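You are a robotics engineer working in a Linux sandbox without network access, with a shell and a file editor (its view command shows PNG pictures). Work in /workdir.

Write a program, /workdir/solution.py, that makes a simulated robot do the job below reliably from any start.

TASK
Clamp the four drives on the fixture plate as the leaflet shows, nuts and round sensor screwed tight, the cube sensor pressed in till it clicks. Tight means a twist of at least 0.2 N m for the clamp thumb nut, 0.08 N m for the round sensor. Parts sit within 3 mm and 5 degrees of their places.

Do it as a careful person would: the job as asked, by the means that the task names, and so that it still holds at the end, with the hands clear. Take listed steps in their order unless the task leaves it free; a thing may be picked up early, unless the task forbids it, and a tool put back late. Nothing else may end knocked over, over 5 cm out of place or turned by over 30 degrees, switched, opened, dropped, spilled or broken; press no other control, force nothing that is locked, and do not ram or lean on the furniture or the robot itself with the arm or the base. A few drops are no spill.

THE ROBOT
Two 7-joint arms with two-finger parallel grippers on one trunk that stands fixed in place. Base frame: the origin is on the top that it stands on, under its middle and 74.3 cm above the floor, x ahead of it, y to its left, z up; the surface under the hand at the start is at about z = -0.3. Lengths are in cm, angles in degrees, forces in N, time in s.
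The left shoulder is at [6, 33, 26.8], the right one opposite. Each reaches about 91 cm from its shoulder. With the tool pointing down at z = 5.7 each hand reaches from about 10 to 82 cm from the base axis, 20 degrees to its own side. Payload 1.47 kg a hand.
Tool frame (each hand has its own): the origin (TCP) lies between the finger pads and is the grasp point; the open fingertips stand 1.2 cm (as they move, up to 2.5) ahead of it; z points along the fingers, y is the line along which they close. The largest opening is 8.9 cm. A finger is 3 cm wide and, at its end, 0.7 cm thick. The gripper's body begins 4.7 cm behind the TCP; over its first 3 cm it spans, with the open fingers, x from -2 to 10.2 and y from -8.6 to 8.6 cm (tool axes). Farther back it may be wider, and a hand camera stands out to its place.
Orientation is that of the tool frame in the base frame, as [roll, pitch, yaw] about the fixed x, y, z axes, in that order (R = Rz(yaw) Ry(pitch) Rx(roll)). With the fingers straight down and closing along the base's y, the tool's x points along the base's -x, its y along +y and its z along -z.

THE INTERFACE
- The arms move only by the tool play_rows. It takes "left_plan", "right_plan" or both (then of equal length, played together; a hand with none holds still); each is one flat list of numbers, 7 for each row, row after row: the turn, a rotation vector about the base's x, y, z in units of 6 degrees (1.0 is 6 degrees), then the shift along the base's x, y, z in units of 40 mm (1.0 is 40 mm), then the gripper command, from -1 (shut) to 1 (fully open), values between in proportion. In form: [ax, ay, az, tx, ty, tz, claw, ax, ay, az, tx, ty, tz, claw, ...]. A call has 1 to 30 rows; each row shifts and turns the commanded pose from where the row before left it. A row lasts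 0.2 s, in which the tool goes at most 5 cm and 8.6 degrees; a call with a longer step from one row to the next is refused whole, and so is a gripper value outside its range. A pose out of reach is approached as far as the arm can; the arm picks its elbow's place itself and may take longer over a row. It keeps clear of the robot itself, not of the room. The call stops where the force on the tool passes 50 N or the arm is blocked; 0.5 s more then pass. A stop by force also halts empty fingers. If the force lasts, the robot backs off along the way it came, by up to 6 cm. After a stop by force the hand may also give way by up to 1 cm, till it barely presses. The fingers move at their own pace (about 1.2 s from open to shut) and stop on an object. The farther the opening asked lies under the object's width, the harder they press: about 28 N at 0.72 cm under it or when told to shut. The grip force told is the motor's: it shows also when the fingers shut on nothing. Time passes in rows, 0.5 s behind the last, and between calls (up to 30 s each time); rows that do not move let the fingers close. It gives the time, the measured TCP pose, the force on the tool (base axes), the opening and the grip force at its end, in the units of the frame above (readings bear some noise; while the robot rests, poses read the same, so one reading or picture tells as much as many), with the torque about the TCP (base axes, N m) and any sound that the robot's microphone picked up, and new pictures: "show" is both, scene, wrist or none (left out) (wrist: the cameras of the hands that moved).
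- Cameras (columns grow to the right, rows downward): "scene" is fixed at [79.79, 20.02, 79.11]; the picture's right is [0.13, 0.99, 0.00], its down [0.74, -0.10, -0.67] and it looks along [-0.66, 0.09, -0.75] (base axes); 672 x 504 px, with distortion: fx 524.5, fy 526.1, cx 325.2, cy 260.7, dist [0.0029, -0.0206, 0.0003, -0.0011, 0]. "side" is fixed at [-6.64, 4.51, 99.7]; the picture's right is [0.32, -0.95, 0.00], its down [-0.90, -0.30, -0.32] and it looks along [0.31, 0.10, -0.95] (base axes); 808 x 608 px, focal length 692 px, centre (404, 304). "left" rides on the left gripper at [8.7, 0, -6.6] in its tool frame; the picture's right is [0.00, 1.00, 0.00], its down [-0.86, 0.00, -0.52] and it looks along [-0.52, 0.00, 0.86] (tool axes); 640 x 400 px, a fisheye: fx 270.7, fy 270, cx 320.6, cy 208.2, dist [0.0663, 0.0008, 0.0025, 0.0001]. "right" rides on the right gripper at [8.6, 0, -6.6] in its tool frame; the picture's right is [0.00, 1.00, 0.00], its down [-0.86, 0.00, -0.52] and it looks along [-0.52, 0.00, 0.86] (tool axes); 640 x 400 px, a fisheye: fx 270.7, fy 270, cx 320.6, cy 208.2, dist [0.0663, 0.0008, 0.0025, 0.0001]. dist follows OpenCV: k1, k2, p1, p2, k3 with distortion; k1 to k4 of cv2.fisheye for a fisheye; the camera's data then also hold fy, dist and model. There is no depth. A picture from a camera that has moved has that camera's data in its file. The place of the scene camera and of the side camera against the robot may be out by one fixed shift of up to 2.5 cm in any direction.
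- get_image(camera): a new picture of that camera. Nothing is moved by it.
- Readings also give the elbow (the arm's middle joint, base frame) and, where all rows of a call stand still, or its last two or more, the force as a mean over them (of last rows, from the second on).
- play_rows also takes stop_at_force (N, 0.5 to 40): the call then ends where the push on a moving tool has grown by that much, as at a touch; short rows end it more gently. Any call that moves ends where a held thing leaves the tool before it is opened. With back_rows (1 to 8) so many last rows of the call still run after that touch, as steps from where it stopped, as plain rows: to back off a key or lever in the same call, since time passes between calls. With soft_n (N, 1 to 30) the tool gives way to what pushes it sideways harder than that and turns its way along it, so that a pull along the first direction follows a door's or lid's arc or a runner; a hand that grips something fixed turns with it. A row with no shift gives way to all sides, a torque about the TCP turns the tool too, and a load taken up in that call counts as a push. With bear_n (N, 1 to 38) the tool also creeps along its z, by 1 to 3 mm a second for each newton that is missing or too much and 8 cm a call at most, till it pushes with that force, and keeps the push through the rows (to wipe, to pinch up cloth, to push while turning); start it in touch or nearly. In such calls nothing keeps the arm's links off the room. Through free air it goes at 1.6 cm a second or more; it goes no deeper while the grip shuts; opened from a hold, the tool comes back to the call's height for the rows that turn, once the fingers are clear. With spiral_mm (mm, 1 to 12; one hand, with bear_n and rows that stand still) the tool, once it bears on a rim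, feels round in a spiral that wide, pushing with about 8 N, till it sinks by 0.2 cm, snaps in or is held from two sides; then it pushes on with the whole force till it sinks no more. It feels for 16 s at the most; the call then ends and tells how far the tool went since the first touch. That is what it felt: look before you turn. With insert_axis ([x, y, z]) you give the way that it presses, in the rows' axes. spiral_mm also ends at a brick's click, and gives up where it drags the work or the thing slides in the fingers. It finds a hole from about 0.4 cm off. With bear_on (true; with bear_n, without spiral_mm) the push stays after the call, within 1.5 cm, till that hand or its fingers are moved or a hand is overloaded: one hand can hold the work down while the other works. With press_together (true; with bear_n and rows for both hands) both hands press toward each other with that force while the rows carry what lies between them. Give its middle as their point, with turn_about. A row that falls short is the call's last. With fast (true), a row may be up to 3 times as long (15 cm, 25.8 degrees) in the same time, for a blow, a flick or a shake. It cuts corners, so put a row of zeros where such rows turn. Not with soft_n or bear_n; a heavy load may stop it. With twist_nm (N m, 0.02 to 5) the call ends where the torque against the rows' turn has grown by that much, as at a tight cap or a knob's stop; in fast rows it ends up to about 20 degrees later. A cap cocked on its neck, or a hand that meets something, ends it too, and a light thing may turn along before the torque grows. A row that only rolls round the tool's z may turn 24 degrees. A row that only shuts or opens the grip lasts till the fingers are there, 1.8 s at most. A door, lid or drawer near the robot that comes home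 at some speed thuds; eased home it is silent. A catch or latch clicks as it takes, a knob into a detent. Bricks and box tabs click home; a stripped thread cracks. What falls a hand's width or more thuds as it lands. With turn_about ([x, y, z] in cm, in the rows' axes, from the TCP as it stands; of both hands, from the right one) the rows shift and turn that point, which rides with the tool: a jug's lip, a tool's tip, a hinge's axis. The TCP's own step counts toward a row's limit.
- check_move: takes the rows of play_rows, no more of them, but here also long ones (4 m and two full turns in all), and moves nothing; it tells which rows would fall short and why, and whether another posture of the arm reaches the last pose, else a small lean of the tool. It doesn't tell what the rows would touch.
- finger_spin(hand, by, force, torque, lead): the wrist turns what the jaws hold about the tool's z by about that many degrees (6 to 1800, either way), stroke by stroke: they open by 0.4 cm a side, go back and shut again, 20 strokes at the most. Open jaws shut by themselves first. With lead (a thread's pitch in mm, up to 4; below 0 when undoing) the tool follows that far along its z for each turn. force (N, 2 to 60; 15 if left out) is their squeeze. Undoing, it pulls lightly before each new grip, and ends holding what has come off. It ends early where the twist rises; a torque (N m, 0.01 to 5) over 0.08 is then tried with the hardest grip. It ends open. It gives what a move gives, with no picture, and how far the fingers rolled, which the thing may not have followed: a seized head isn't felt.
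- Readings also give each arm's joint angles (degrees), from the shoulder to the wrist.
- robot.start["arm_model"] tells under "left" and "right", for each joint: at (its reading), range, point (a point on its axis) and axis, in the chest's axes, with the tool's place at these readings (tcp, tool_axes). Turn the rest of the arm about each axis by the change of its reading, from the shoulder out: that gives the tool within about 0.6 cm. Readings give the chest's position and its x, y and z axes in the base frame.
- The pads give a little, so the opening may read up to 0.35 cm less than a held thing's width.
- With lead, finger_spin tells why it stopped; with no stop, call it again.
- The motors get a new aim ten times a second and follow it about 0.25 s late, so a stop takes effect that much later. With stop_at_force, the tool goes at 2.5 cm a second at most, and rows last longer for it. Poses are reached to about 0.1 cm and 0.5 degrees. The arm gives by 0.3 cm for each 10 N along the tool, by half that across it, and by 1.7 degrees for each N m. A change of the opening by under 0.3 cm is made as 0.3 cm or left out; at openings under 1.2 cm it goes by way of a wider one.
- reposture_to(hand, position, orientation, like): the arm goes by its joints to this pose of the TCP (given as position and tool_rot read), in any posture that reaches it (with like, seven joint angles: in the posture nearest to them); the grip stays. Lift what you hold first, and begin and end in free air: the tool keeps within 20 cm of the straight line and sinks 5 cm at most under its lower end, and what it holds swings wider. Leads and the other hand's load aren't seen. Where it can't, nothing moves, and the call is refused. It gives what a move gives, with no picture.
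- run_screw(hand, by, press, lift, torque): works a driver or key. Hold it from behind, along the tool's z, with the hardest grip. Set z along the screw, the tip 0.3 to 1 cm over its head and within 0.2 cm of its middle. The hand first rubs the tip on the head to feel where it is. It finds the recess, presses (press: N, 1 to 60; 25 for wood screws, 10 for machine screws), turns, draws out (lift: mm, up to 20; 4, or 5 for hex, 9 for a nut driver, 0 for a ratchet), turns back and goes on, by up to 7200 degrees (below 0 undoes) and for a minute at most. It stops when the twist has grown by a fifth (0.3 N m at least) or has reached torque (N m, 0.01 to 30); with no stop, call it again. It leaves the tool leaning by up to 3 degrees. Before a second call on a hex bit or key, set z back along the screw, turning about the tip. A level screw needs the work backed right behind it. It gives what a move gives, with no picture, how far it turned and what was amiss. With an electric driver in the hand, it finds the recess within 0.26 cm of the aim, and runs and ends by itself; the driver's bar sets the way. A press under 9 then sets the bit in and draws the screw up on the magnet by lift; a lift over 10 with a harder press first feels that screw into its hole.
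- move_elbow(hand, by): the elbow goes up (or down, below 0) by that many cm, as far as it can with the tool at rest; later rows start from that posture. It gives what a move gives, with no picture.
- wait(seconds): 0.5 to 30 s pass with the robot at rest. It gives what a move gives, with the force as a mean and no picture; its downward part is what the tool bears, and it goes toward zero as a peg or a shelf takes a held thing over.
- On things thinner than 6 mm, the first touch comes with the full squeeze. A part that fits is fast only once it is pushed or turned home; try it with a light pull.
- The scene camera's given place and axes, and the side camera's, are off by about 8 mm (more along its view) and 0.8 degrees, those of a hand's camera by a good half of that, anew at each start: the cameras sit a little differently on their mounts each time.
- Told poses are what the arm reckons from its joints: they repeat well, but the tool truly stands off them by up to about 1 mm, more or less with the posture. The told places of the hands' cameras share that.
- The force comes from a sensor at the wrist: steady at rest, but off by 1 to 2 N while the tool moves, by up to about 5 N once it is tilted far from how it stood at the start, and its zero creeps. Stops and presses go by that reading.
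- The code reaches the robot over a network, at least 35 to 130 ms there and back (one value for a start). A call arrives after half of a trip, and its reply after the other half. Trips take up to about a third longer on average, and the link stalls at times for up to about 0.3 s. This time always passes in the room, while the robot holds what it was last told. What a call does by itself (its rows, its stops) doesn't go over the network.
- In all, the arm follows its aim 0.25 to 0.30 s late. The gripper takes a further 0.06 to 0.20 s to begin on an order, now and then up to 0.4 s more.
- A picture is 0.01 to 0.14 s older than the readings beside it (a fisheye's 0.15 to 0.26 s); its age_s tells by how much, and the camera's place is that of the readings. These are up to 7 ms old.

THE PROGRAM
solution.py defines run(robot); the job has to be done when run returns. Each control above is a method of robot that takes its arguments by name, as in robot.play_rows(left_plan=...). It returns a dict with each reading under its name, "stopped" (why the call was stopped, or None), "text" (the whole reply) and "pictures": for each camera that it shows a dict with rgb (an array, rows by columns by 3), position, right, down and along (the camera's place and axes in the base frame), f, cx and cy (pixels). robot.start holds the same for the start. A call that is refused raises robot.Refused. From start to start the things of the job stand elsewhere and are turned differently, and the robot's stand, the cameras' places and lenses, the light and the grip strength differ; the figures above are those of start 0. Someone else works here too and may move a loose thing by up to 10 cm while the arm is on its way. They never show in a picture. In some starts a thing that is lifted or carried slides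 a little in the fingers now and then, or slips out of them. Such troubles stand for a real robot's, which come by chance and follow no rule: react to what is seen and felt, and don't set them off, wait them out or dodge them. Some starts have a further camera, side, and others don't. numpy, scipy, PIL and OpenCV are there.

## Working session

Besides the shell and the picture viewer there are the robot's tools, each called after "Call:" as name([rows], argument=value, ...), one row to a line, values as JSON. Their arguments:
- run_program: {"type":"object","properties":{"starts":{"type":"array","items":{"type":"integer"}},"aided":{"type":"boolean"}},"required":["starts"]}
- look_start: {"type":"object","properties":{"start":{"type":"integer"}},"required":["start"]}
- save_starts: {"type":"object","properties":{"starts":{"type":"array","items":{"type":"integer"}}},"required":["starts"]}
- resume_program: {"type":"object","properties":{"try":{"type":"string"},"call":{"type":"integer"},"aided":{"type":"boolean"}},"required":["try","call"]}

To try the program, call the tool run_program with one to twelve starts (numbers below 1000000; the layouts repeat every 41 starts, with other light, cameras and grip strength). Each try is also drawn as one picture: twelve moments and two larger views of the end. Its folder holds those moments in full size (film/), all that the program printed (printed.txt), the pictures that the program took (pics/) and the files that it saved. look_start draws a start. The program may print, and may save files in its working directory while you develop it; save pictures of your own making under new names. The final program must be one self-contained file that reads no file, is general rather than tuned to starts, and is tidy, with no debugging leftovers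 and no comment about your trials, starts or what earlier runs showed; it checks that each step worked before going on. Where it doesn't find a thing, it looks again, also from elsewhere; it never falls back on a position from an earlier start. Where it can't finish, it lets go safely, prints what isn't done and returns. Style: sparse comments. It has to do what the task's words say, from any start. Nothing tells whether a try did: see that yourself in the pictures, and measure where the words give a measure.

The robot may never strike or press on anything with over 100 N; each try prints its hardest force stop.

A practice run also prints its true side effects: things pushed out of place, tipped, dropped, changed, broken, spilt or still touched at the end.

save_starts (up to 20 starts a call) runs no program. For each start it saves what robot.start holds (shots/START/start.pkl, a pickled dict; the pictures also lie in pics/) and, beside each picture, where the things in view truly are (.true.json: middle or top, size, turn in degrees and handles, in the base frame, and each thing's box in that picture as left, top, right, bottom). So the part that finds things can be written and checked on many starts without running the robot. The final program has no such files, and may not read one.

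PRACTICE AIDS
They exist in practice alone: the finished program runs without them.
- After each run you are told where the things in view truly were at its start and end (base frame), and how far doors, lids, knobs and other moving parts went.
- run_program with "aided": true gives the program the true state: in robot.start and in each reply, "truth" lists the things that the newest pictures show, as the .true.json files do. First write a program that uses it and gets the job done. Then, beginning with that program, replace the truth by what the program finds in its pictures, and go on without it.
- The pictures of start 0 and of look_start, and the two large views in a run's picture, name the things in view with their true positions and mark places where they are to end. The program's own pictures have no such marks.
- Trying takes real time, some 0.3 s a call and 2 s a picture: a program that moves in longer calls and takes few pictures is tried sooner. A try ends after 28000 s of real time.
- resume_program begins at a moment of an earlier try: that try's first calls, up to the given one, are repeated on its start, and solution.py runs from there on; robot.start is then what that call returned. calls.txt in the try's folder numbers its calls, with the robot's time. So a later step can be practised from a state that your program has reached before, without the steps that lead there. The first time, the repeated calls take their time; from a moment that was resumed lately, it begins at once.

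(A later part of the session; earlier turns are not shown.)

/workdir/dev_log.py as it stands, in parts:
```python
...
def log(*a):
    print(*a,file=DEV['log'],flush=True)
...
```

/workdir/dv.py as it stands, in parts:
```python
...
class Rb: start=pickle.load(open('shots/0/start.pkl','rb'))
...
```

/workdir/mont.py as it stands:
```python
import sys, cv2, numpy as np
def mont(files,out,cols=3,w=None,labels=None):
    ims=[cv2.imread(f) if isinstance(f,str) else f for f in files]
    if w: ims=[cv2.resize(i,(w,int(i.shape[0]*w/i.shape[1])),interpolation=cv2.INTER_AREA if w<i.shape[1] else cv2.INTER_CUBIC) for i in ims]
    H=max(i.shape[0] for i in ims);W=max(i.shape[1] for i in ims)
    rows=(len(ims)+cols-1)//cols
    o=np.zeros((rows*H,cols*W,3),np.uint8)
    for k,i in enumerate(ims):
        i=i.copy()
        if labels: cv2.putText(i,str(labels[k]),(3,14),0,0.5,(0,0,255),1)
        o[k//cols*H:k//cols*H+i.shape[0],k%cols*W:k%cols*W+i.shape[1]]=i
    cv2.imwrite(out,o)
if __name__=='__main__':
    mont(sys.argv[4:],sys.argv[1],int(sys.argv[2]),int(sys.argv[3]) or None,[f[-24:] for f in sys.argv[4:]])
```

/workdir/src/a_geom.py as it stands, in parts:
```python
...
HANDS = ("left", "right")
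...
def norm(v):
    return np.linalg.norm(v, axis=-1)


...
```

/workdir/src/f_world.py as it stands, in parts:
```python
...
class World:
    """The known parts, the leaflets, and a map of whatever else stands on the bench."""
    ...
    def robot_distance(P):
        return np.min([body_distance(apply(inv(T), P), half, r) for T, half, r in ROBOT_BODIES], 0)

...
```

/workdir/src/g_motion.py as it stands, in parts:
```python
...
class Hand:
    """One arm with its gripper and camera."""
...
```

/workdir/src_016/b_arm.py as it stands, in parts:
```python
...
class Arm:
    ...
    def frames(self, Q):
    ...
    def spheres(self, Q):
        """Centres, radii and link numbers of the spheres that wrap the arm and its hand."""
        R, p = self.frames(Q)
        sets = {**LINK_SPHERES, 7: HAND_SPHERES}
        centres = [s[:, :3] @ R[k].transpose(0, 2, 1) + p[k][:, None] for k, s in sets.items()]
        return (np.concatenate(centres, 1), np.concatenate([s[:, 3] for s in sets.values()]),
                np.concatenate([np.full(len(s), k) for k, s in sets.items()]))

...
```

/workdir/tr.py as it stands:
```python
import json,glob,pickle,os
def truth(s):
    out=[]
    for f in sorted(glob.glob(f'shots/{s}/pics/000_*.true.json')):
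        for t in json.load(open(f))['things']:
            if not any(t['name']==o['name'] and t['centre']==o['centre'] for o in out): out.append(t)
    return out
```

```bash
cd /workdir && cut -c1-260 runs/020_start1/log.txt | head -110
```

```text
STEP first thumb nut call 364 t 690.5
PLAN first thumb nut sweep 30 ('left', 'cost 0.0', 'open 3.86', 'seat', array([15.86, 13.48,  9.97])) 1s
   #365 693.8 l repost  p[35.95,-15.97,16.49] r[-180.0,0.0,-98.4] F[0.2,0.3,0.0] T[-0.04,0.02,0.02] w4.15/0.0 q[63,23,-5,97,2,60,-41] d2 
   #366 695.1 l play_r1  p[35.92,-15.95,16.54] r[180.0,0.1,-98.6] F[0.1,0.2,0.3] T[-0.03,0.0,0.02] w3.84/0.2  
  fit v0 first thumb nut 1 0.25 e0.81 p0.99 s0.80 n35 moved [-0.07 -0.04  0.  ] off[-0.07 -0.07  0.02] yaw-51.5 tilt0.0/0
   #369 701.0 l play_r21 {stop_at_force: 5.0} p[35.89,-15.93,6.46] r[179.9,0.1,-98.6] F[0.1,0.2,0.7] T[-0.03,0.0,0.03] w3.84/0.1  
  fit v1 first thumb nut 1 0.25 e0.69 p0.98 s0.68 n56 moved [ 0.02 -0.    0.  ] off[-0.05 -0.07  0.02] yaw-50.1 tilt0.0/0
  fit v1 first thumb nut 2 0.08 e0.74 p0.98 s0.73 n91 moved [-0.01  0.    0.  ] off[-0.06 -0.07  0.02] yaw-50.0 tilt0.1/0
   #372 704.6 l play_r9 {stop_at_force: 5.0} p[35.86,-15.91,2.57] r[180.0,0.0,-97.0] F[0.2,0.1,0.5] T[-0.01,0.02,0.03] w3.84/0.1  
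   #373 706.0 l play_r1  p[35.85,-15.9,2.55] r[180.0,0.0,-97.0] F[0.0,0.2,0.5] T[-0.02,0.0,0.03] w2.67/28.1  
   #374 707.8 l play_r6 {stop_at_force: 38} p[35.96,-15.94,5.08] r[180.0,0.0,-97.0] F[0.4,0.0,-0.2] T[-0.01,0.04,0.02] w2.67/28.0  
   #375 710.0 l play_r8  p[35.9,-15.87,16.53] r[180.0,0.1,-97.0] F[0.2,0.2,0.0] T[-0.03,0.01,0.03] w2.67/28.1  
   #376 712.9 l repost  p[15.82,13.51,16.59] r[179.8,-0.1,-87.6] F[0.2,0.3,-0.1] T[-0.05,0.01,0.03] w2.67/27.8 q[126,-84,-50,163,-50,95,25] d1 
  fit v2 fixture plate 1 0.2 e0.63 p0.87 s0.55 n110 moved [ 0.16  0.11 -0.  ] off[-0.01  0.05  0.09] yaw0.2 tilt0.0/0
  load v2 close e0.66 n70 wide e0.68  by [-0.03  0.01 -0.01] 0.4 off[0.03 0.08 0.07] yaw-49.5 tilt0.4/0
   #379 715.5 l play_r4 {stop_at_force: 5.0} p[16.04,13.68,14.6] r[180.0,-0.4,-87.6] F[0.3,0.3,0.0] T[-0.05,0.02,0.03] w2.67/28.1  
  load v3 close e0.64 n69 wide e0.66  by [ 0.    0.01 -0.01] 0.4 off[0.01 0.03 0.04] yaw-49.6 tilt0.4/0
  fit v3 fixture plate 2 0.12 e0.66 p0.86 s0.57 n249 moved [-0.01 -0.07 -0.  ] off[-0.02 -0.02  0.09] yaw0.3 tilt0.0/0
  offer [16.02 13.58 12.85]
   #382 717.5 l play_r1 {stop_at_force: 8} p[16.04,13.68,14.58] r[180.0,-0.4,-87.6] F[0.2,0.2,0.0] T[-0.04,0.01,0.03] w2.67/27.7  
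   #383 719.1 l play_r8 {stop_at_force: 4} p[15.99,13.6,13.62] r[180.0,-0.4,-87.6] F[0.7,-0.1,-2.2] T[-0.03,0.0,0.03] w2.64/28.0  stopped in row 5 (left hand): the force on the tool changed by as much as was asked; the commanded pose now lies on the row's line
   #384 719.9 l play_r1  p[15.99,13.6,13.62] r[180.0,-0.4,-87.5] F[-0.6,1.5,3.2] T[0.0,0.02,0.03] w2.64/27.9  
   #385 721.0 l play_r3 {stop_at_force: 4} p[15.99,13.6,13.62] r[180.0,-0.4,-87.5] F[0.1,0.2,0.5] T[-0.02,0.01,0.05] w2.64/27.8  stopped in row 3 (left hand): the force on the tool changed by as much as was asked; the commanded pose now lies on the row's line,
  offered [-0.03  0.02  0.77]
   #386 786.0 l finger {by: 1080,torque: 0.3,lead: 1.1} p[15.97,13.66,13.3] r[-180.0,0.8,91.3] F[0.0,0.1,0.5] T[-0.01,-0.02,0.02] w4.03/0.1 q[100,-62,-41,170,-38,69,-175] d0 fingers rolled: 1080.0 | strokes: 7
   #387 848.1 l finger {by: 1080,torque: 0.3,lead: 1.1} p[16.14,13.76,13.07] r[-179.7,0.7,80.0] F[0.1,0.1,0.4] T[-0.01,-0.01,0.02] w3.84/0.0 q[114,-75,-53,168,-51,81,-176] d0 fingers rolled: 910.0 | strokes: 6
   #388 873.2 l finger {by: 1080,torque: 0.3,lead: 1.1} p[16.02,13.89,12.86] r[-179.8,0.0,133.0] F[0.1,0.2,0.3] T[-0.04,0.0,0.02] w3.84/0.0 q[101,-62,-43,170,-40,69,-133] d0 fingers rolled: 147.0 | strokes: 3 | stopped: the twist at the wrist rose to the torqu
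   #389 874.0 l play_r1  p[16.02,13.89,12.86] r[-179.8,0.0,133.0] F[0.2,0.1,0.3] T[-0.03,0.01,0.02] w3.84/0.1  
   #390 876.1 l play_r8 {stop_at_force: 8} p[16.01,13.9,16.93] r[-179.8,0.1,132.9] F[0.1,0.1,0.4] T[-0.03,-0.01,0.02] w3.84/0.0  
  fit v4 first thumb nut 1 0.08 e0.76 p0.97 s0.73 n55 moved [0.04 0.32 0.04] off[0.04 0.04 0.05] yaw-33.3 tilt2.3/0
TROUBLE the first thumb nut is not seen in its seat
LOCATE first thumb nut
   #393 879.0 l repost  p[8.89,13.83,19.3] r[179.9,-5.9,179.9] F[0.5,0.2,0.5] T[-0.03,0.03,0.03] w3.84/0.1 q[81,-60,-5,166,1,75,-102] d0 
   #394 880.6 l play_r1  p[8.9,13.83,19.3] r[179.9,-6.0,179.9] F[0.4,0.2,0.7] T[-0.03,0.02,0.02] w8.87/0.0  
   #397 883.5 l repost  p[16.06,6.72,19.34] r[-179.8,-5.8,-90.1] F[0.0,0.2,0.3] T[-0.03,-0.02,0.02] w8.87/0.2 q[30,-50,34,158,32,65,-49] d1 
   #400 886.5 l repost  p[23.22,13.84,19.28] r[179.9,-5.9,0.3] F[-0.2,0.2,0.5] T[-0.04,-0.05,0.02] w8.87/0.1 q[-18,-84,51,156,52,92,1] d1 
   #403 891.0 l repost  p[16.05,20.96,19.27] r[-179.8,-5.9,90.1] F[0.1,0.5,0.4] T[-0.07,0.0,0.02] w8.87/0.1 q[39,-69,13,167,8,85,132] d0 
  fit v8 fixture plate 4 0.25 e0.64 p0.84 s0.54 n413 moved [-0.07  0.21  0.  ] off[ 0.01 -0.01  0.1 ] yaw0.2 tilt0.0/0
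  fit v8 first thumb nut 4 0.25 e0.77 p0.97 s0.75 n172 moved [-0.02  0.01 -0.01] off[0.02 0.05 0.04] yaw-36.1 tilt0.6/0
  fit v8 first thumb nut 4 0.25 e0.09 p0.05 s0.00 n39 moved [ 0.   -0.11  0.23] off[20.34  0.22  0.25] yaw-66.1 tilt0.4/0
  fit v8 first thumb nut 4 0.25 e0.77 p0.97 s0.75 n172 moved [0.01 0.32 0.03] off[0.02 0.05 0.04] yaw85.9 tilt0.6/0
  fit v8 first thumb nut 4 0.25 e0.77 p0.98 s0.75 n172 moved [ 0.01  0.33 -0.92] off[0.02 0.05 0.04] yaw87.5 tilt0.6/0
LOCATED first thumb nut [16.02 13.85 10.95] off[0.02 0.05 0.05] yaw86.5 tilt0.6/0
DONE first thumb nut [0.03 0.03 0.57]
STEP second thumb nut call 405 t 892.0
PLAN second thumb nut sweep 30 ('left', 'cost 0.0', 'open 3.86', 'seat', array([28.62,  6.92,  9.97])) 1s
   REFUSED reposture_to it found no way there; nothing moved [  45.   12.   36.  115.   -9.   55. -102.] [ 15.5 -16.3  16.6]
   #406 897.0 l repost  p[20.7,5.26,22.67] r[-167.2,2.3,-48.1] F[0.3,0.7,0.5] T[-0.12,0.04,0.02] w8.87/0.0 q[42,-28,25,141,0,70,15] d0 
   REFUSED reposture_to it found no way there; nothing moved [  45.   12.   36.  115.   -9.   55. -102.] [ 15.5 -16.3  16.6]
   #407 899.0 l repost  p[19.46,-5.6,20.3] r[-177.2,8.6,-118.8] F[0.0,0.6,0.4] T[-0.1,-0.01,0.01] w8.87/0.1 q[44,-8,29,128,-5,63,-43] d1 
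   REFUSED reposture_to it found no way there; nothing moved [  45.   12.   36.  115.   -9.   55. -102.] [ 15.5 -16.3  16.6]
   #408 900.6 l repost  p[17.67,-11.02,18.51] r[178.8,5.0,-154.0] F[0.2,0.4,0.4] T[-0.06,0.02,0.01] w8.87/0.1 q[47,2,31,122,-6,59,-73] d2 
   REFUSED reposture_to it found no way there; nothing moved [  45.   12.   36.  115.   -9.   55. -102.] [ 15.5 -16.3  16.6]
   #409 901.7 l repost  p[16.61,-13.71,17.52] r[178.6,2.3,-171.0] F[0.1,0.5,0.4] T[-0.07,0.0,0.02] w8.87/0.1 q[47,7,32,119,-7,57,-88] d1 
   REFUSED reposture_to it found no way there; nothing moved [  45.   12.   36.  115.   -9.   55. -102.] [ 15.5 -16.3  16.6]
   #410 902.7 l repost  p[16.05,-15.04,17.06] r[179.2,1.2,-179.3] F[0.2,0.4,0.3] T[-0.08,0.02,0.02] w8.87/0.0 q[47,9,33,117,-8,56,-95] d1 
   REFUSED reposture_to it found no way there; nothing moved [  45.   12.   36.  115.   -9.   55. -102.] [ 15.5 -16.3  16.6]
   REFUSED reposture_to it found no way there; nothing moved [ 26.  17.  57. 115. -17.  57. -96.] [ 15.5 -16.3  16.6]
   #411 903.9 l repost  p[15.73,-15.51,16.28] r[178.8,0.9,176.4] F[0.1,0.5,0.6] T[-0.09,0.0,0.02] w8.87/0.1 q[36,13,46,116,-13,56,-95] d1 
   REFUSED reposture_to it found no way there; nothing moved [ 26.  17.  57. 115. -17.  57. -96.] [ 15.5 -16.3  16.6]
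   REFUSED reposture_to it found no way there; nothing moved [ 31.  15.  51. 116. -15.  56. -96.] [ 15.6 -15.8  16.3]
   REFUSED reposture_to it found no way there; nothing moved [ 12.  31.  76. 114. -34.  63. -84.] [ 15.5 -16.3  16.6]
   REFUSED reposture_to it found no way there; nothing moved [ 24.  22.  61. 115. -23.  59. -90.] [ 15.  -15.3  14.7]
   REFUSED reposture_to it found no way there; nothing moved [ 30.  18.  53. 116. -18.  58. -93.] [ 15.3 -15.3  15.1]
   REFUSED reposture_to it found no way there; nothing moved [  77.   10.    2.  116.   -0.   55. -108.] [ 15.5 -16.3  16.6]
   REFUSED reposture_to it found no way there; nothing moved [  57.   12.   24.  116.   -7.   55. -102.] [ 15.5 -15.6  15.6]
   REFUSED reposture_to it found no way there; nothing moved [ 46.  12.  35. 116. -10.  56. -99.] [ 15.6 -15.5  15.7]
   REFUSED reposture_to it found no way there; nothing moved [ 41.  13.  40. 116. -11.  56. -97.] [ 15.6 -15.5  15.9]
   #412 906.3 l repost  p[36.77,-12.2,19.61] r[178.7,4.9,-150.4] F[0.1,0.4,0.5] T[-0.07,0.0,0.02] w8.87/0.1 q[26,21,37,100,-19,66,-81] d0 
   #413 908.4 l repost  p[24.54,-13.93,12.67] r[170.9,1.7,-171.0] F[0.2,0.5,0.5] T[-0.09,0.02,0.03] w8.87/0.2 q[18,35,62,106,-35,70,-77] d1 
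   REFUSED reposture_to it found no way there; nothing moved [  9.  51.  89. 112. -53.  76. -72.] [ 15.5 -16.3  16.6]
   #414 909.5 l repost  p[19.28,-14.9,13.14] r[173.4,0.0,179.9] F[0.2,0.4,0.3] T[-0.08,0.01,0.02] w8.87/0.1 q[14,42,74,109,-43,72,-76] d1 
   REFUSED reposture_to it found no way there; nothing moved [  9.  51.  89. 112. -53.  76. -72.] [ 15.5 -16.3  16.6]
   #415 910.4 l repost  p[17.12,-15.5,14.47] r[176.1,-0.4,175.9] F[0.1,0.3,0.3] T[-0.04,0.0,0.03] w8.87/0.1 q[11,45,80,111,-46,73,-75] d2 
   REFUSED reposture_to it found no way there; nothing moved [  9.  51.  89. 112. -53.  76. -72.] [ 15.5 -16.3  16.6]
   REFUSED reposture_to it found no way there; nothing moved [ 10.  48.  85. 111. -50.  74. -73.] [ 16.2 -15.9  15.4]
TROUBLE the left arm finds no way to [ 15. -16.  17.]
   #416 911.5 l play_r2  p[17.1,-15.5,16.15] r[176.1,-0.5,176.0] F[0.1,0.7,0.2] T[-0.1,-0.01,0.02] w8.87/0.0  
LOCATE second thumb nut
   #417 913.2 l repost  p[19.43,-16.25,19.36] r[180.0,-6.1,179.9] F[0.7,0.3,0.3] T[-0.05,0.07,0.03] w8.87/0.1 q[17,20,62,109,-14,63,-96] d0 
   #420 916.5 l repost  p[18.29,-13.46,19.27] r[-179.8,-6.0,-135.0] F[0.1,0.2,0.1] T[-0.03,-0.01,0.02] w8.87/0.0 q[79,2,-6,121,7,54,-66] d7 
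   #423 921.4 l repost  p[22.62,-16.2,19.31] r[179.9,-6.1,0.0] F[0.1,0.3,0.2] T[-0.06,0.0,0.02] w8.87/0.1 q[68,10,6,111,-8,57,78] d1 
   #426 924.1 l repost  p[20.56,-11.18,19.29] r[179.8,-5.9,45.0] F[-0.1,0.3,0.4] T[-0.06,-0.03,0.02] w8.87/0.0 q[105,4,-31,119,-4,61,120] d5 
  fit v12 second thumb nut 4 0.25 e0.81 p0.95 s0.78 n115 moved [-0.06 -0.03  0.01] off[-0.1   0.02  0.03] yaw26.0 tilt0.8/0
  fit v12 second thumb nut 4 0.25 e0.81 p0.95 s0.78 n115 moved [-0.06 -0.03  0.01] off[-0.1   0.02  0.03] yaw26.0 tilt0.8/0
  fit v12 second thumb nut 4 0.25 e0.15 p0.05 s0.01 n69 moved [-0.22 -0.1  -0.87] off[12.4  -6.98 -0.85] yaw86.8 tilt3.7/0
  fit v12 second thumb nut 4 0.25 e0.09 p0.05 s0.00 n80 moved [-0.06  0.11  0.07] off[12.56 -6.77  1.04] yaw86.0 tilt1.2/0
LOCATED second thumb nut [ 15.4  -16.28   0.63] off[-0.1   0.02  0.03] yaw26.1 tilt0.8/0
PLAN second thumb nut sweep 30 ('left', 'cost 0.0', 'open 3.86', 'seat', array([28.62,  6.92,  9.97])) 1s
   REFUSED reposture_to it found no way there; nothing moved [ 53.  11.  27. 116.  -5.  54. -72.] [ 15.4 -16.3  16.6]
   #429 929.4 l repost  p[18.3,-13.71,17.28] r[-175.4,0.3,-55.3] F[-0.1,0.2,0.4] T[-0.05,-0.01,0.02] w8.87/0.0 q[76,7,1,117,-5,58,24] d3 
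   REFUSED reposture_to it found no way there; nothing moved [ 53.  11.  27. 116.  -5.  54. -72.] [ 15.4 -16.3  16.6]
   REFUSED reposture_to it found no way there; nothing moved [ 65.   9.  14. 117.  -5.  56. -24.] [ 16.9 -14.9  16.6]
   #430 930.8 l repost  p[17.66,-14.32,16.84] r[-176.9,1.7,-80.4] F[0.2,0.3,0.5] T[-0.06,0.02,0.02] w8.87/0.1 q[74,8,3,117,-4,56,0] d4 
   REFUSED reposture_to it found no way there; nothing moved [ 65.   9.  14. 117.  -5.  56. -24.] [ 16.9 -14.9  16.6]
   #431 932.0 l repost  p[17.37,-14.59,16.69] r[-177.7,2.0,-92.9] F[0.2,0.2,0.3] T[-0.05,0.01,0.03] w8.87/0.0 q[74,8,4,117,-4,56,-13] d4 
   REFUSED reposture_to it found no way there; nothing moved [ 65.   9.  14. 117.  -5.  56. -24.] [ 16.9 -14.9  16.6]
   #432 933.0 l repost  p[17.07,-14.76,16.66] r[-178.2,2.1,-99.2] F[0.1,0.1,0.6] T[-0.02,0.0,0.03] w8.87/0.0 q[68,9,10,117,-5,56,-18] d1 
   REFUSED reposture_to it found no way there; nothing moved [ 65.   9.  14. 117.  -5.  56. -24.] [ 16.9 -14.9  16.6]
   REFUSED reposture_to it found no way there; nothing moved [ 30.  15.  52. 116. -14.  55. -66.] [ 15.4 -16.3  16.6]
   #433 934.3 l repost  p[16.24,-15.31,15.69] r[179.9,2.3,-127.5] F[0.1,0.3,0.5] T[-0.05,0.0,0.03] w8.87/0.1 q[48,12,32,116,-10,56,-42] d1 
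   REFUSED reposture_to it found no way there; nothing moved [ 30.  15.  52. 116. -14.  55. -66.] [ 15.4 -16.3  16.6]
   #434 935.4 l repost  p[15.85,-15.7,15.89] r[179.7,1.0,-141.2] F[0.3,0.4,0.4] T[-0.07,0.02,0.03] w8.87/0.0 q[39,13,42,116,-12,55,-54] d0 
   REFUSED reposture_to it found no way there; nothing moved [ 30.  15.  52. 116. -14.  55. -66.] [ 15.4 -16.3  16.6]
   #435 936.4 l repost  p[15.63,-15.97,16.16] r[179.8,0.2,-148.1] F[0.2,0.4,0.4] T[-0.06,0.02,0.02] w8.87/0.0 q[35,14,47,116,-13,55,-60] d0 
   REFUSED reposture_to it found no way there; nothing moved [ 30.  15.  52. 116. -14.  55. -66.] [ 15.4 -16.3  16.6]
   REFUSED reposture_to it found no way there; nothing moved [ 13.  28.  74. 115. -31.  60. -54.] [ 15.4 -16.3  16.6]
   REFUSED reposture_to it found no way there; nothing moved [ 24.  21.  60. 115. -22.  58. -57.] [ 15.2 -15.7  15.1]
   REFUSED reposture_to it found no way there; nothing moved [ 29.  17.  54. 116. -17.  56. -59.] [ 15.3 -15.8  15.4]
   #436 938.5 l repost  p[36.96,-12.6,19.65] r[-177.9,3.3,-114.7] F[0.2,0.3,0.3] T[-0.04,0.01,0.02] w8.87/0.1 q[25,21,38,100,-18,65,-46] d0 
```

```bash
cd /workdir && cat t22.py | head -30; cat t3.py | head -70; grep -n "joint angles" runs/020_start1/calls.txt | tail -2 | cut -c1-300; tail -3 runs/020_start1/calls.txt | cut -c1-300
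```

```text
from dv import *
import re
R=dict(Rb.start);W=World();H={h[0]:Hand(Rb,h,R,W) for h in HANDS};H['l'].other=H['r'];H['r'].other=H['l']
rows=[]
for f in sys.argv[1:]:
    q={};T={};wd={}
    for l in open(f+'/log.txt'):
        m=re.match(r'   #(\d+) \S+ (\w) (\w+) .*?p(\[.*?\]) r(\[.*?\]).* w(\S+)/(\S+) (q\[.*?\])?',l)
        def feat(h,a,b,ok,n):
            arm=H[h].arm;Q=np.linspace(a,b,30);Rr,p=arm.frames(Q);path=p[7];d=unit(path[-1]-path[0]);e=path-path[0];t=np.clip(e@d,0,norm(path[-1]-path[0]))
            C,r,link=arm.spheres(Q)
            self_=min((norm(C[:,link>=4,None]-C[:,None,link<=1])-r[link>=4,None]-r[link<=1]).min(),(norm(C[:,link>=7,None]-C[:,None,link<=3])-r[link>=7,None]-r[link<=3]).min())
            rows.append((ok,f[-7:],n,h,wd[h],dict(bow=norm(e-t[:,None]*d).max(),sink=min(path[[0,-1],2])-path[:,2].min(),z0=path[0,2],z1=path[-1,2],dq=np.abs(a-b).max(),tilt=np.degrees(np.arccos(-Rr[7][:,2,2])).max(),low=(C[...,2]-r)[:,link>=2].min(),rob=(W.robot_distance(C[:,link>=2])-r[link>=2]).min(),self=self_,q6a=a[5],q6b=b[5],slack=arm.slack(b).min())))
        if m:
            n,h=int(m[1]),m[2];Tn=pose(eval(m[4]),Rotation.from_euler('xyz',eval(m[5]),degrees=True).as_matrix());wd[h]=float(m[6]) if float(m[7])>10 else 0
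            if m[8]:
                qn=np.array(eval(m[8][1:]),float)
                if m[3]=='repost' and h in q: feat(h,q[h],qn,True,n)
                q[h]=qn
            elif h in q: q[h]=H[h].arm.follow(q[h],Tn,6)[0][0]
        m=re.match(r'   REFUSED reposture_to.*\[(.*)\] \[(.*)\]',l)
        if m:
            b=np.array(m[1].split(),float);p=np.array(m[2].split(),float);h=min(H,key=lambda h:norm(H[h].arm.forward(b)[:3,3]-p))
            if h in q: feat(h,q[h],b,False,n)
pickle.dump(rows,open('/tmp/rows.pkl','wb'))
K=list(rows[0][5]);print(K)
A=np.array([[r[5][k] for k in K] for r in rows if r[0]]);print(len(A));print(np.percentile(A,[0,2,50,98,100],axis=0).round())
seen=set()
for r in rows:
    if not r[0] and (r[1],r[2]) not in seen: seen.add((r[1],r[2]));print(*r[1:5],*['%.0f'%v for v in r[5].values()])
from dv import *
def tight(p,T,g):
    r=[]
    for i,Pt in enumerate(hand_points((g.width,g.opening))):
        Pt=apply(T@g.tool,Pt);m=(.12,.45)[i]
        r+=[(W.distance(Pt,W.parts).min()-m,i,'wall/clutter'),(W.robot_distance(Pt).min()-1-m,i,'robot'),(Pt[:,2].min()-W.level-(0,.7)[i],i,'table')]
        r+=[(q.distance(Pt).min()-m+1e-3,i,q.name) for q in W.parts if q is not p]
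    return min(r)
for s in map(int,sys.argv[1:]):
    rb=Rb();rb.start=pickle.load(open(f'shots/{s}/start.pkl','rb'));R=dict(rb.start)
    try: W=true_world(tr.truth(s))
    except KeyError as e: print(s,'missing',e);continue
    H=[Hand(rb,h,R,W) for h in HANDS];H[0].other,H[1].other=H[1],H[0]
    P={p.name:p for p in W.parts};out=[];t0=time.time();n={}
    for st in leaflet_steps(P['plate1']):
        k=st.part.kind;n[k]=n.get(k,0)+1;name=k+str(n[k])
        if name not in P: out.append(name+'?');continue
        p=P[name];p.lay(p.pose);base=P['plate1'].pose@(shift(z=9.1) if k=='cube' else np.eye(4));S=[base@a for a in st.seats];o=name[:2]+':'
        for i in range(4):
            sw=seat_sweep(H,p,S);b=sw is not None and plan(H,p,S,sw)
            if k=='round' and sw!=45: o+=f'[{sw}]'
            if not b:
                o+='NONE(pick %.2f %d %s;'%max(tight(p,p.pose,g) for g in shifting_grasps(p,side_up(p.pose)))+' place %.2f %d %s)'%max(tight(p,T,g) for g in upright_grasps(p) for T in S[:1]);p.lay(S[0]);break
            o+=b[0].name[0]+('%.0f'%b[1].cost if b[1].cost>.5 else '');p.lay(b[2]);H.sort(key=lambda h:h is not b[0])
            if any(b[2] is T for T in S): break
        if len(o)>5 and not(k in('round','cube') and sum(c in 'lr' for c in o[3:])==2): out.append(o)
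    print(s,' '.join(out),round(time.time()-t0),flush=True)
539 1080.2 s play_rows
540 1082.6 s reposture_to
541 1085.1 s reposture_to
```

```bash
cd /workdir && cat dv.py | head -40; cat > t28.py <<'E'
from dv import *
import re
R=dict(Rb.start);W=World();H={h[0]:Hand(Rb,h,R,W) for h in HANDS};H['l'].other=H['r'];H['r'].other=H['l']
qr=[l for l in open('runs/016_start1/log.txt') if ' r repost' in l][-1];qr=np.array(eval(re.search(r'q(\[.*?\])',qr)[1]),float);print(qr)
Cr,rr,lr=H['r'].arm.spheres(qr);pr=H['r'].arm.frames(qr)[1];print([p[0].round() for p in pr])
def seg(p): return np.concatenate([np.linspace(p[i][0],p[j][0],20) for i,j in((0,3),(3,5),(5,6),(6,7))])
Sr=np.r_[seg(pr),np.linspace(pr[0][0],pr[0][0]-26*Z,20)]
out=[]
for l in open('runs/020_start1/log.txt'):
    m=re.match(r'   #(\d+) \S+ l repost .* q(\[.*?\])',l)
    if m: q,ok=np.array(eval(m[2]),float),1
    else:
        m=re.match(r'   REFUSED reposture_to.*\[(.*)\] \[(.*)\]',l)
        if not m: continue
        q,ok=np.array(m[1].split(),float),0
    C,r,link=H['l'].arm.spheres(q);D=norm(C[0][:,None]-Cr[0])-r[:,None]-rr;i,j=np.unravel_index(D.argmin(),D.shape)
    S=seg(H['l'].arm.frames(q)[1]);E=norm(S[:,None]-Sr);a,b=np.unravel_index(E.argmin(),E.shape)
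    out.append((round(D.min(),1),ok,link[i],lr[j],round(E.min(),1),a//20,b//20,round((W.robot_distance(C[0])-r)[link>=2].min(),1),q.tolist()))
for o in sorted(set(map(str,out)),key=lambda s:eval(s)[0])[:200:3]: print(o.replace('np.float64','').replace('np.int64',''))
E
OMP_NUM_THREADS=1 python3 t28.py
```

```text
import sys,pickle,time,glob,os;sys.path.insert(0,'src')
import importlib
globals().update({k:v for k,v in importlib.import_module(sorted(os.path.basename(f)[:-3] for f in glob.glob('src/[a-z]_*.py'))[-1]).__dict__.items() if not k.startswith('__')})
from d_vision import *
from mont import mont
import tr
exec(open('dev_truth.py').read())
np.set_printoptions(linewidth=200,suppress=True,precision=3)
class Rb: start=pickle.load(open('shots/0/start.pkl','rb'))
def load(path,told_mount=False):
    D=pickle.load(open(path+'/views.pkl','rb'));R=dict(Rb.start);W=World();H={h:Hand(Rb,h,R,W) for h in HANDS};H['left'].other=H['right'];H['right'].other=H['left'];V=[]
    pics=[f for f in sorted(glob.glob(path+'/pics/*.png'),key=lambda f:int(os.path.basename(f).split('_')[0])) if not os.path.basename(f).startswith('000_')]
    for i,d in enumerate(D):
        if 'rgb' not in d['pic']: d['pic']['rgb']=cv2.imread(pics[i-len(D)] if path.endswith('!') else pics[i])[...,::-1].copy()
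        h=d['hand'];a=H[h]
        for k in HANDS: R[k+'_joint angles']=d['q'][k]
        R[h+'_position']=d['tool'][:3,3];R[h+'_tool_rot']=Rotation.from_matrix(d['tool'][:3,:3]).as_euler('xyz',degrees=True);R[h+'_gripper_width']=d['opening']
        a.load=d['load'] and Part(d['parts'][d['load']][0],d['load']);a.held=d['held']
        if told_mount: a.mount=d['mount'];a.gains=d.get('gains',a.gains)
        v=View(d['pic'],a);v.d=d;V.append(v)
    for a in H.values(): a.load=None
    return W,H,V
def things(V):
    out=[]
    for v in V:
        for t in v.d['truth'] or []:
            if not any(t['name']==o['name'] and norm(np.subtract(t['centre'],o['centre']))<.3 for o in out): out.append(t)
    return out
def overlay(v,shape,T,others=(),size=380,half=None,found=False):
    o=Outline(v,shape,T,others,0)
    u=v.project(apply(T,shape.corners)) if not o.count else o.pixels
    c=(u.min(0)+u.max(0))/2;half=half or np.ptp(u,axis=0).max()/2+8;k=size/2/half
    im=cv2.warpAffine((255*(v.rgb[...,::-1]/255.)**.7).astype(np.uint8),np.array([[k,0,size/2-k*c[0]],[0,k,size/2-k*c[1]]]),(size,size),flags=cv2.INTER_CUBIC)
    if o.count:
        for p,a in zip(o.pixels,o.agreement(np.zeros(6),1).max(1)): cv2.circle(im,tuple((((p-c)*k+size/2)*16).astype(int).tolist()),14,(0,255,0) if a>.4 else (0,0,255),-1,cv2.LINE_AA,4)
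    return im
def loadcal(s):
    W,H,V=load(f'runs/010_start{s}');f=f'runs/010_start{s}/cal.pkl'
    if not os.path.exists(f): c=calibrate(V);pickle.dump((c,{k:(h.mount,h.gains) for k,h in H.items()}),open(f,'wb'))
    c,m=pickle.load(open(f,'rb'))
[-73. -35.  -1. 110.  -1. 105.  51.]
[array([  6., -33.,  27.]), array([  6., -33.,  27.]), array([  1., -17.,  51.]), array([  2., -21.,  54.]), array([ 11., -51.,  70.]), array([ 11., -51.,  70.]), array([ 13., -58.,  60.]), array([ 13., -58.,  45.])]
((3.2), 0, (7), (0), (18.1), (2), (0), (3.8), [39.0, 16.0, 41.0, 112.0, -9.0, 59.0, -34.0])
((3.3), 0, (7), (0), (16.7), (2), (0), (4.0), [63.0, 10.0, 18.0, 116.0, -4.0, 55.0, -12.0])
((3.4), 0, (7), (0), (17.7), (2), (0), (3.9), [46.0, 14.0, 34.0, 113.0, -7.0, 58.0, -25.0])
((3.6), 0, (7), (0), (18.6), (2), (0), (4.7), [30.0, 17.0, 50.0, 112.0, -12.0, 59.0, -33.0])
((3.7), 0, (5), (1), (17.3), (2), (0), (6.1), [24.0, 22.0, 61.0, 115.0, -23.0, 59.0, -90.0])
((3.8), 0, (7), (0), (17.1), (2), (0), (4.8), [22.0, 19.0, 62.0, 115.0, -21.0, 57.0, 0.0])
((3.9), 0, (5), (1), (17.5), (2), (0), (6.9), [41.0, 15.0, 41.0, 115.0, -14.0, 57.0, 89.0])
((3.9), 0, (7), (0), (17.2), (2), (0), (4.7), [11.0, 35.0, 79.0, 113.0, -39.0, 65.0, 12.0])
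((4.0), 1, (7), (0), (18.2), (2), (0), (4.1), [48.0, 12.0, 32.0, 116.0, -10.0, 56.0, -42.0])
((4.1), 1, (7), (0), (17.7), (2), (0), (4.6), [39.0, 13.0, 42.0, 116.0, -12.0, 55.0, -54.0])
((4.1), 1, (5), (2), (17.3), (2), (0), (6.6), [36.0, 13.0, 46.0, 116.0, -13.0, 56.0, -95.0])
((4.2), 0, (7), (0), (19.2), (2), (0), (4.7), [28.0, 19.0, 52.0, 112.0, -14.0, 60.0, -32.0])
((4.2), 0, (5), (2), (17.4), (2), (0), (7.1), [69.0, 10.0, 11.0, 116.0, -4.0, 56.0, 84.0])
((4.2), 0, (5), (3), (17.0), (2), (0), (6.2), [11.0, 34.0, 79.0, 113.0, -38.0, 65.0, 102.0])
((4.3), 0, (5), (1), (17.6), (2), (0), (6.7), [47.0, 12.0, 34.0, 116.0, -11.0, 56.0, 7.0])
((4.3), 1, (5), (3), (18.0), (2), (0), (7.9), [47.0, 9.0, 33.0, 117.0, -8.0, 56.0, -95.0])
((4.3), 0, (5), (1), (17.3), (2), (0), (6.0), [13.0, 44.0, 80.0, 111.0, -43.0, 71.0, 106.0])
((4.3), 0, (5), (2), (17.0), (2), (0), (6.7), [22.0, 19.0, 62.0, 115.0, -20.0, 57.0, 30.0])
((4.4), 1, (7), (0), (19.4), (2), (0), (5.3), [30.0, 17.0, 49.0, 112.0, -11.0, 60.0, -51.0])
((4.4), 0, (7), (0), (17.4), (2), (0), (5.2), [38.0, 14.0, 43.0, 114.0, -10.0, 57.0, -7.0])
((4.4), 0, (5), (2), (17.2), (2), (0), (6.9), [36.0, 14.0, 46.0, 116.0, -12.0, 55.0, 24.0])
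((4.4), 0, (5), (1), (17.9), (2), (0), (7.1), [44.0, 13.0, 37.0, 116.0, -12.0, 56.0, 10.0])
((4.4), 1, (5), (1), (17.9), (2), (0), (7.7), [59.0, 11.0, 21.0, 116.0, -8.0, 56.0, 87.0])
((4.5), 1, (5), (3), (20.5), (2), (0), (10.2), [47.0, 2.0, 31.0, 122.0, -6.0, 59.0, -73.0])
((4.5), 0, (7), (0), (18.6), (2), (0), (4.4), [26.0, 22.0, 56.0, 112.0, -18.0, 61.0, -17.0])
((4.5), 0, (5), (3), (17.2), (2), (0), (6.0), [8.0, 46.0, 87.0, 113.0, -49.0, 71.0, -42.0])
((4.6), 0, (5), (2), (17.4), (2), (0), (5.7), [21.0, 20.0, 63.0, 115.0, -21.0, 58.0, 60.0])
((4.6), 0, (5), (1), (18.2), (2), (0), (7.9), [54.0, 12.0, 26.0, 116.0, -9.0, 56.0, 88.0])
((4.6), 1, (5), (3), (19.3), (2), (0), (10.8), [83.0, 7.0, -6.0, 117.0, -4.0, 58.0, 99.0])
((4.7), 0, (5), (1), (17.8), (2), (0), (7.5), [14.0, 42.0, 78.0, 109.0, -47.0, 72.0, 31.0])
((4.7), 0, (5), (1), (17.1), (2), (0), (5.6), [15.0, 38.0, 75.0, 111.0, -35.0, 66.0, 102.0])
((4.8), 1, (5), (3), (18.7), (2), (0), (6.7), [74.0, 8.0, 4.0, 117.0, -4.0, 56.0, -13.0])
((4.8), 1, (5), (3), (19.2), (2), (0), (9.8), [47.0, 7.0, 32.0, 119.0, -7.0, 57.0, -88.0])
((4.8), 1, (5), (3), (19.5), (2), (0), (9.4), [76.0, 7.0, 1.0, 117.0, -5.0, 58.0, 24.0])
((4.8), 0, (7), (0), (19.0), (2), (0), (5.2), [28.0, 18.0, 52.0, 113.0, -13.0, 59.0, -20.0])
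((4.9), 1, (5), (1), (18.3), (2), (0), (7.7), [17.0, 35.0, 71.0, 110.0, -41.0, 67.0, 100.0])
((4.9), 0, (7), (0), (17.3), (2), (0), (4.9), [16.0, 35.0, 72.0, 110.0, -31.0, 64.0, 14.0])
((5.0), 0, (5), (2), (17.5), (2), (0), (5.8), [53.0, 11.0, 27.0, 116.0, -5.0, 54.0, -72.0])
((5.1), 1, (5), (2), (18.2), (2), (0), (8.3), [63.0, 10.0, 16.0, 116.0, -6.0, 56.0, 88.0])
((5.2), 1, (7), (0), (18.8), (2), (0), (6.0), [8.0, 64.0, 96.0, 109.0, -66.0, 87.0, -34.0])
((5.2), 1, (5), (3), (20.6), (2), (0), (11.6), [68.0, 10.0, 6.0, 111.0, -8.0, 57.0, 78.0])
((5.2), 0, (5), (1), (17.3), (2), (0), (6.1), [14.0, 33.0, 74.0, 112.0, -33.0, 63.0, 100.0])
((5.3), 0, (5), (1), (18.0), (2), (0), (6.5), [32.0, 20.0, 50.0, 113.0, -16.0, 59.0, 37.0])
((5.3), 1, (5), (3), (20.7), (2), (0), (11.7), [68.0, 10.0, 6.0, 111.0, -8.0, 58.0, 78.0])
((5.3), 1, (5), (3), (21.7), (2), (0), (13.1), [24.0, 6.0, 52.0, 118.0, -11.0, 62.0, 126.0])
((5.5), 0, (4), (2), (18.1), (2), (0), (7.8), [38.0, 15.0, 42.0, 113.0, -9.0, 58.0, 13.0])
((5.5), 1, (5), (3), (21.9), (2), (0), (11.8), [105.0, 4.0, -31.0, 119.0, -4.0, 61.0, 120.0])
((5.7), 0, (4), (2), (18.2), (2), (0), (6.6), [38.0, 15.0, 42.0, 114.0, -9.0, 57.0, 33.0])
((5.8), 0, (4), (2), (18.3), (2), (0), (7.4), [37.0, 16.0, 43.0, 113.0, -10.0, 58.0, 20.0])
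((5.9), 1, (5), (3), (21.3), (2), (0), (12.5), [71.0, 10.0, 2.0, 111.0, -7.0, 58.0, 78.0])
((6.0), 1, (5), (3), (22.6), (2), (0), (12.4), [105.0, 4.0, -32.0, 119.0, -4.0, 61.0, 121.0])
((6.0), 0, (4), (2), (18.8), (2), (0), (7.7), [38.0, 15.0, 41.0, 113.0, -9.0, 58.0, 19.0])
((6.1), 0, (4), (2), (18.8), (2), (0), (7.8), [35.0, 17.0, 45.0, 113.0, -12.0, 59.0, 22.0])
((6.2), 0, (4), (2), (18.7), (2), (0), (7.0), [34.0, 16.0, 46.0, 114.0, -11.0, 58.0, 34.0])
((6.4), 1, (4), (3), (20.6), (2), (0), (9.9), [18.0, 21.0, 61.0, 109.0, -14.0, 63.0, -96.0])
((6.5), 0, (5), (3), (22.4), (2), (0), (11.2), [22.0, 17.0, 54.0, 107.0, -21.0, 60.0, -30.0])
((6.7), 1, (5), (3), (24.9), (2), (0), (11.0), [44.0, -8.0, 29.0, 128.0, -5.0, 63.0, -43.0])
((6.9), 1, (5), (1), (18.3), (2), (0), (7.1), [16.0, 31.0, 69.0, 111.0, -28.0, 61.0, 98.0])
((7.0), 1, (5), (3), (21.9), (2), (0), (9.7), [79.0, 2.0, -6.0, 121.0, 7.0, 54.0, -66.0])
((7.1), 1, (5), (3), (25.3), (2), (0), (17.8), [21.0, 15.0, 52.0, 104.0, -29.0, 59.0, -15.0])
((7.2), 1, (5), (1), (20.2), (2), (0), (9.6), [14.0, 42.0, 74.0, 109.0, -43.0, 72.0, -76.0])
((7.5), 1, (7), (0), (19.2), (3), (4), (7.7), [18.0, 27.0, 62.0, 109.0, -18.0, 56.0, 10.0])
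((9.3), 1, (4), (3), (22.8), (3), (4), (14.4), [30.0, 21.0, 40.0, 104.0, 2.0, 48.0, 86.0])
((11.7), 1, (7), (0), (24.1), (2), (0), (11.1), [18.0, 35.0, 62.0, 106.0, -35.0, 70.0, -77.0])
((13.7), 1, (4), (3), (34.1), (1), (0), (19.3), [45.0, 11.0, 12.0, 104.0, -14.0, 74.0, 69.0])
((20.5), 1, (4), (3), (37.9), (1), (0), (7.0), [-18.0, -84.0, 51.0, 156.0, 52.0, 92.0, 1.0])
((26.1), 1, (5), (3), (42.6), (2), (0), (10.6), [126.0, -84.0, -50.0, 163.0, -50.0, 95.0, 25.0])
```

```bash
cd /workdir && cat mont.py; ls shots/3 shots/3/pics | head; cat > t29.py <<'E'
from dv import *
ims=[cv2.resize(cv2.imread(glob.glob(f'shots/{s}/pics/*scene.png')[0]),(400,300)) for s in (1,2,3,4,5,6,7,9,10,11,14,20)]
cv2.imwrite('v/rooms.png',np.vstack([np.hstack(ims[i:i+4]) for i in (0,4,8)]))
R=dict(Rb.start);W=World();h=Hand(Rb,'right',R,W)
for q in ([-75,0,0,95,0,100,0],[-75,0,0,80,0,115,0],[-75,-10,0,95,0,110,0]):
    print(q,[p[0].round() for p in h.arm.frames(q)[1][2:]])
print(h.arm.low,h.arm.high)
E
python3 t29.py
```

```text
import sys, cv2, numpy as np
def mont(files,out,cols=3,w=None,labels=None):
    ims=[cv2.imread(f) if isinstance(f,str) else f for f in files]
    if w: ims=[cv2.resize(i,(w,int(i.shape[0]*w/i.shape[1])),interpolation=cv2.INTER_AREA if w<i.shape[1] else cv2.INTER_CUBIC) for i in ims]
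    H=max(i.shape[0] for i in ims);W=max(i.shape[1] for i in ims)
    rows=(len(ims)+cols-1)//cols
    o=np.zeros((rows*H,cols*W,3),np.uint8)
    for k,i in enumerate(ims):
        i=i.copy()
        if labels: cv2.putText(i,str(labels[k]),(3,14),0,0.5,(0,0,255),1)
        o[k//cols*H:k//cols*H+i.shape[0],k%cols*W:k%cols*W+i.shape[1]]=i
    cv2.imwrite(out,o)
if __name__=='__main__':
    mont(sys.argv[4:],sys.argv[1],int(sys.argv[2]),int(sys.argv[3]) or None,[f[-24:] for f in sys.argv[4:]])
shots/3:
pics
start.pkl

shots/3/pics:
000_left.json
000_left.png
000_left.true.json
000_right.json
000_right.png
[-75, 0, 0, 95, 0, 100, 0] [array([  6., -33.,  56.]), array([  7., -38.,  56.]), array([ 16., -72.,  61.]), array([ 16., -72.,  61.]), array([ 18., -76.,  50.]), array([ 17., -73.,  35.])]
[-75, 0, 0, 80, 0, 115, 0] [array([  6., -33.,  56.]), array([  7., -38.,  56.]), array([ 16., -69.,  70.]), array([ 16., -69.,  70.]), array([ 17., -74.,  58.]), array([ 16., -70.,  44.])]
[-75, -10, 0, 95, 0, 110, 0] [array([  5., -28.,  56.]), array([  6., -33.,  57.]), array([ 15., -65.,  67.]), array([ 15., -65.,  67.]), array([ 16., -70.,  56.]), array([ 15., -66.,  41.])]
[-175. -116. -175.   -3. -175.  -95. -175.] [175. 118. 175. 181. 175. 178. 175.]
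```

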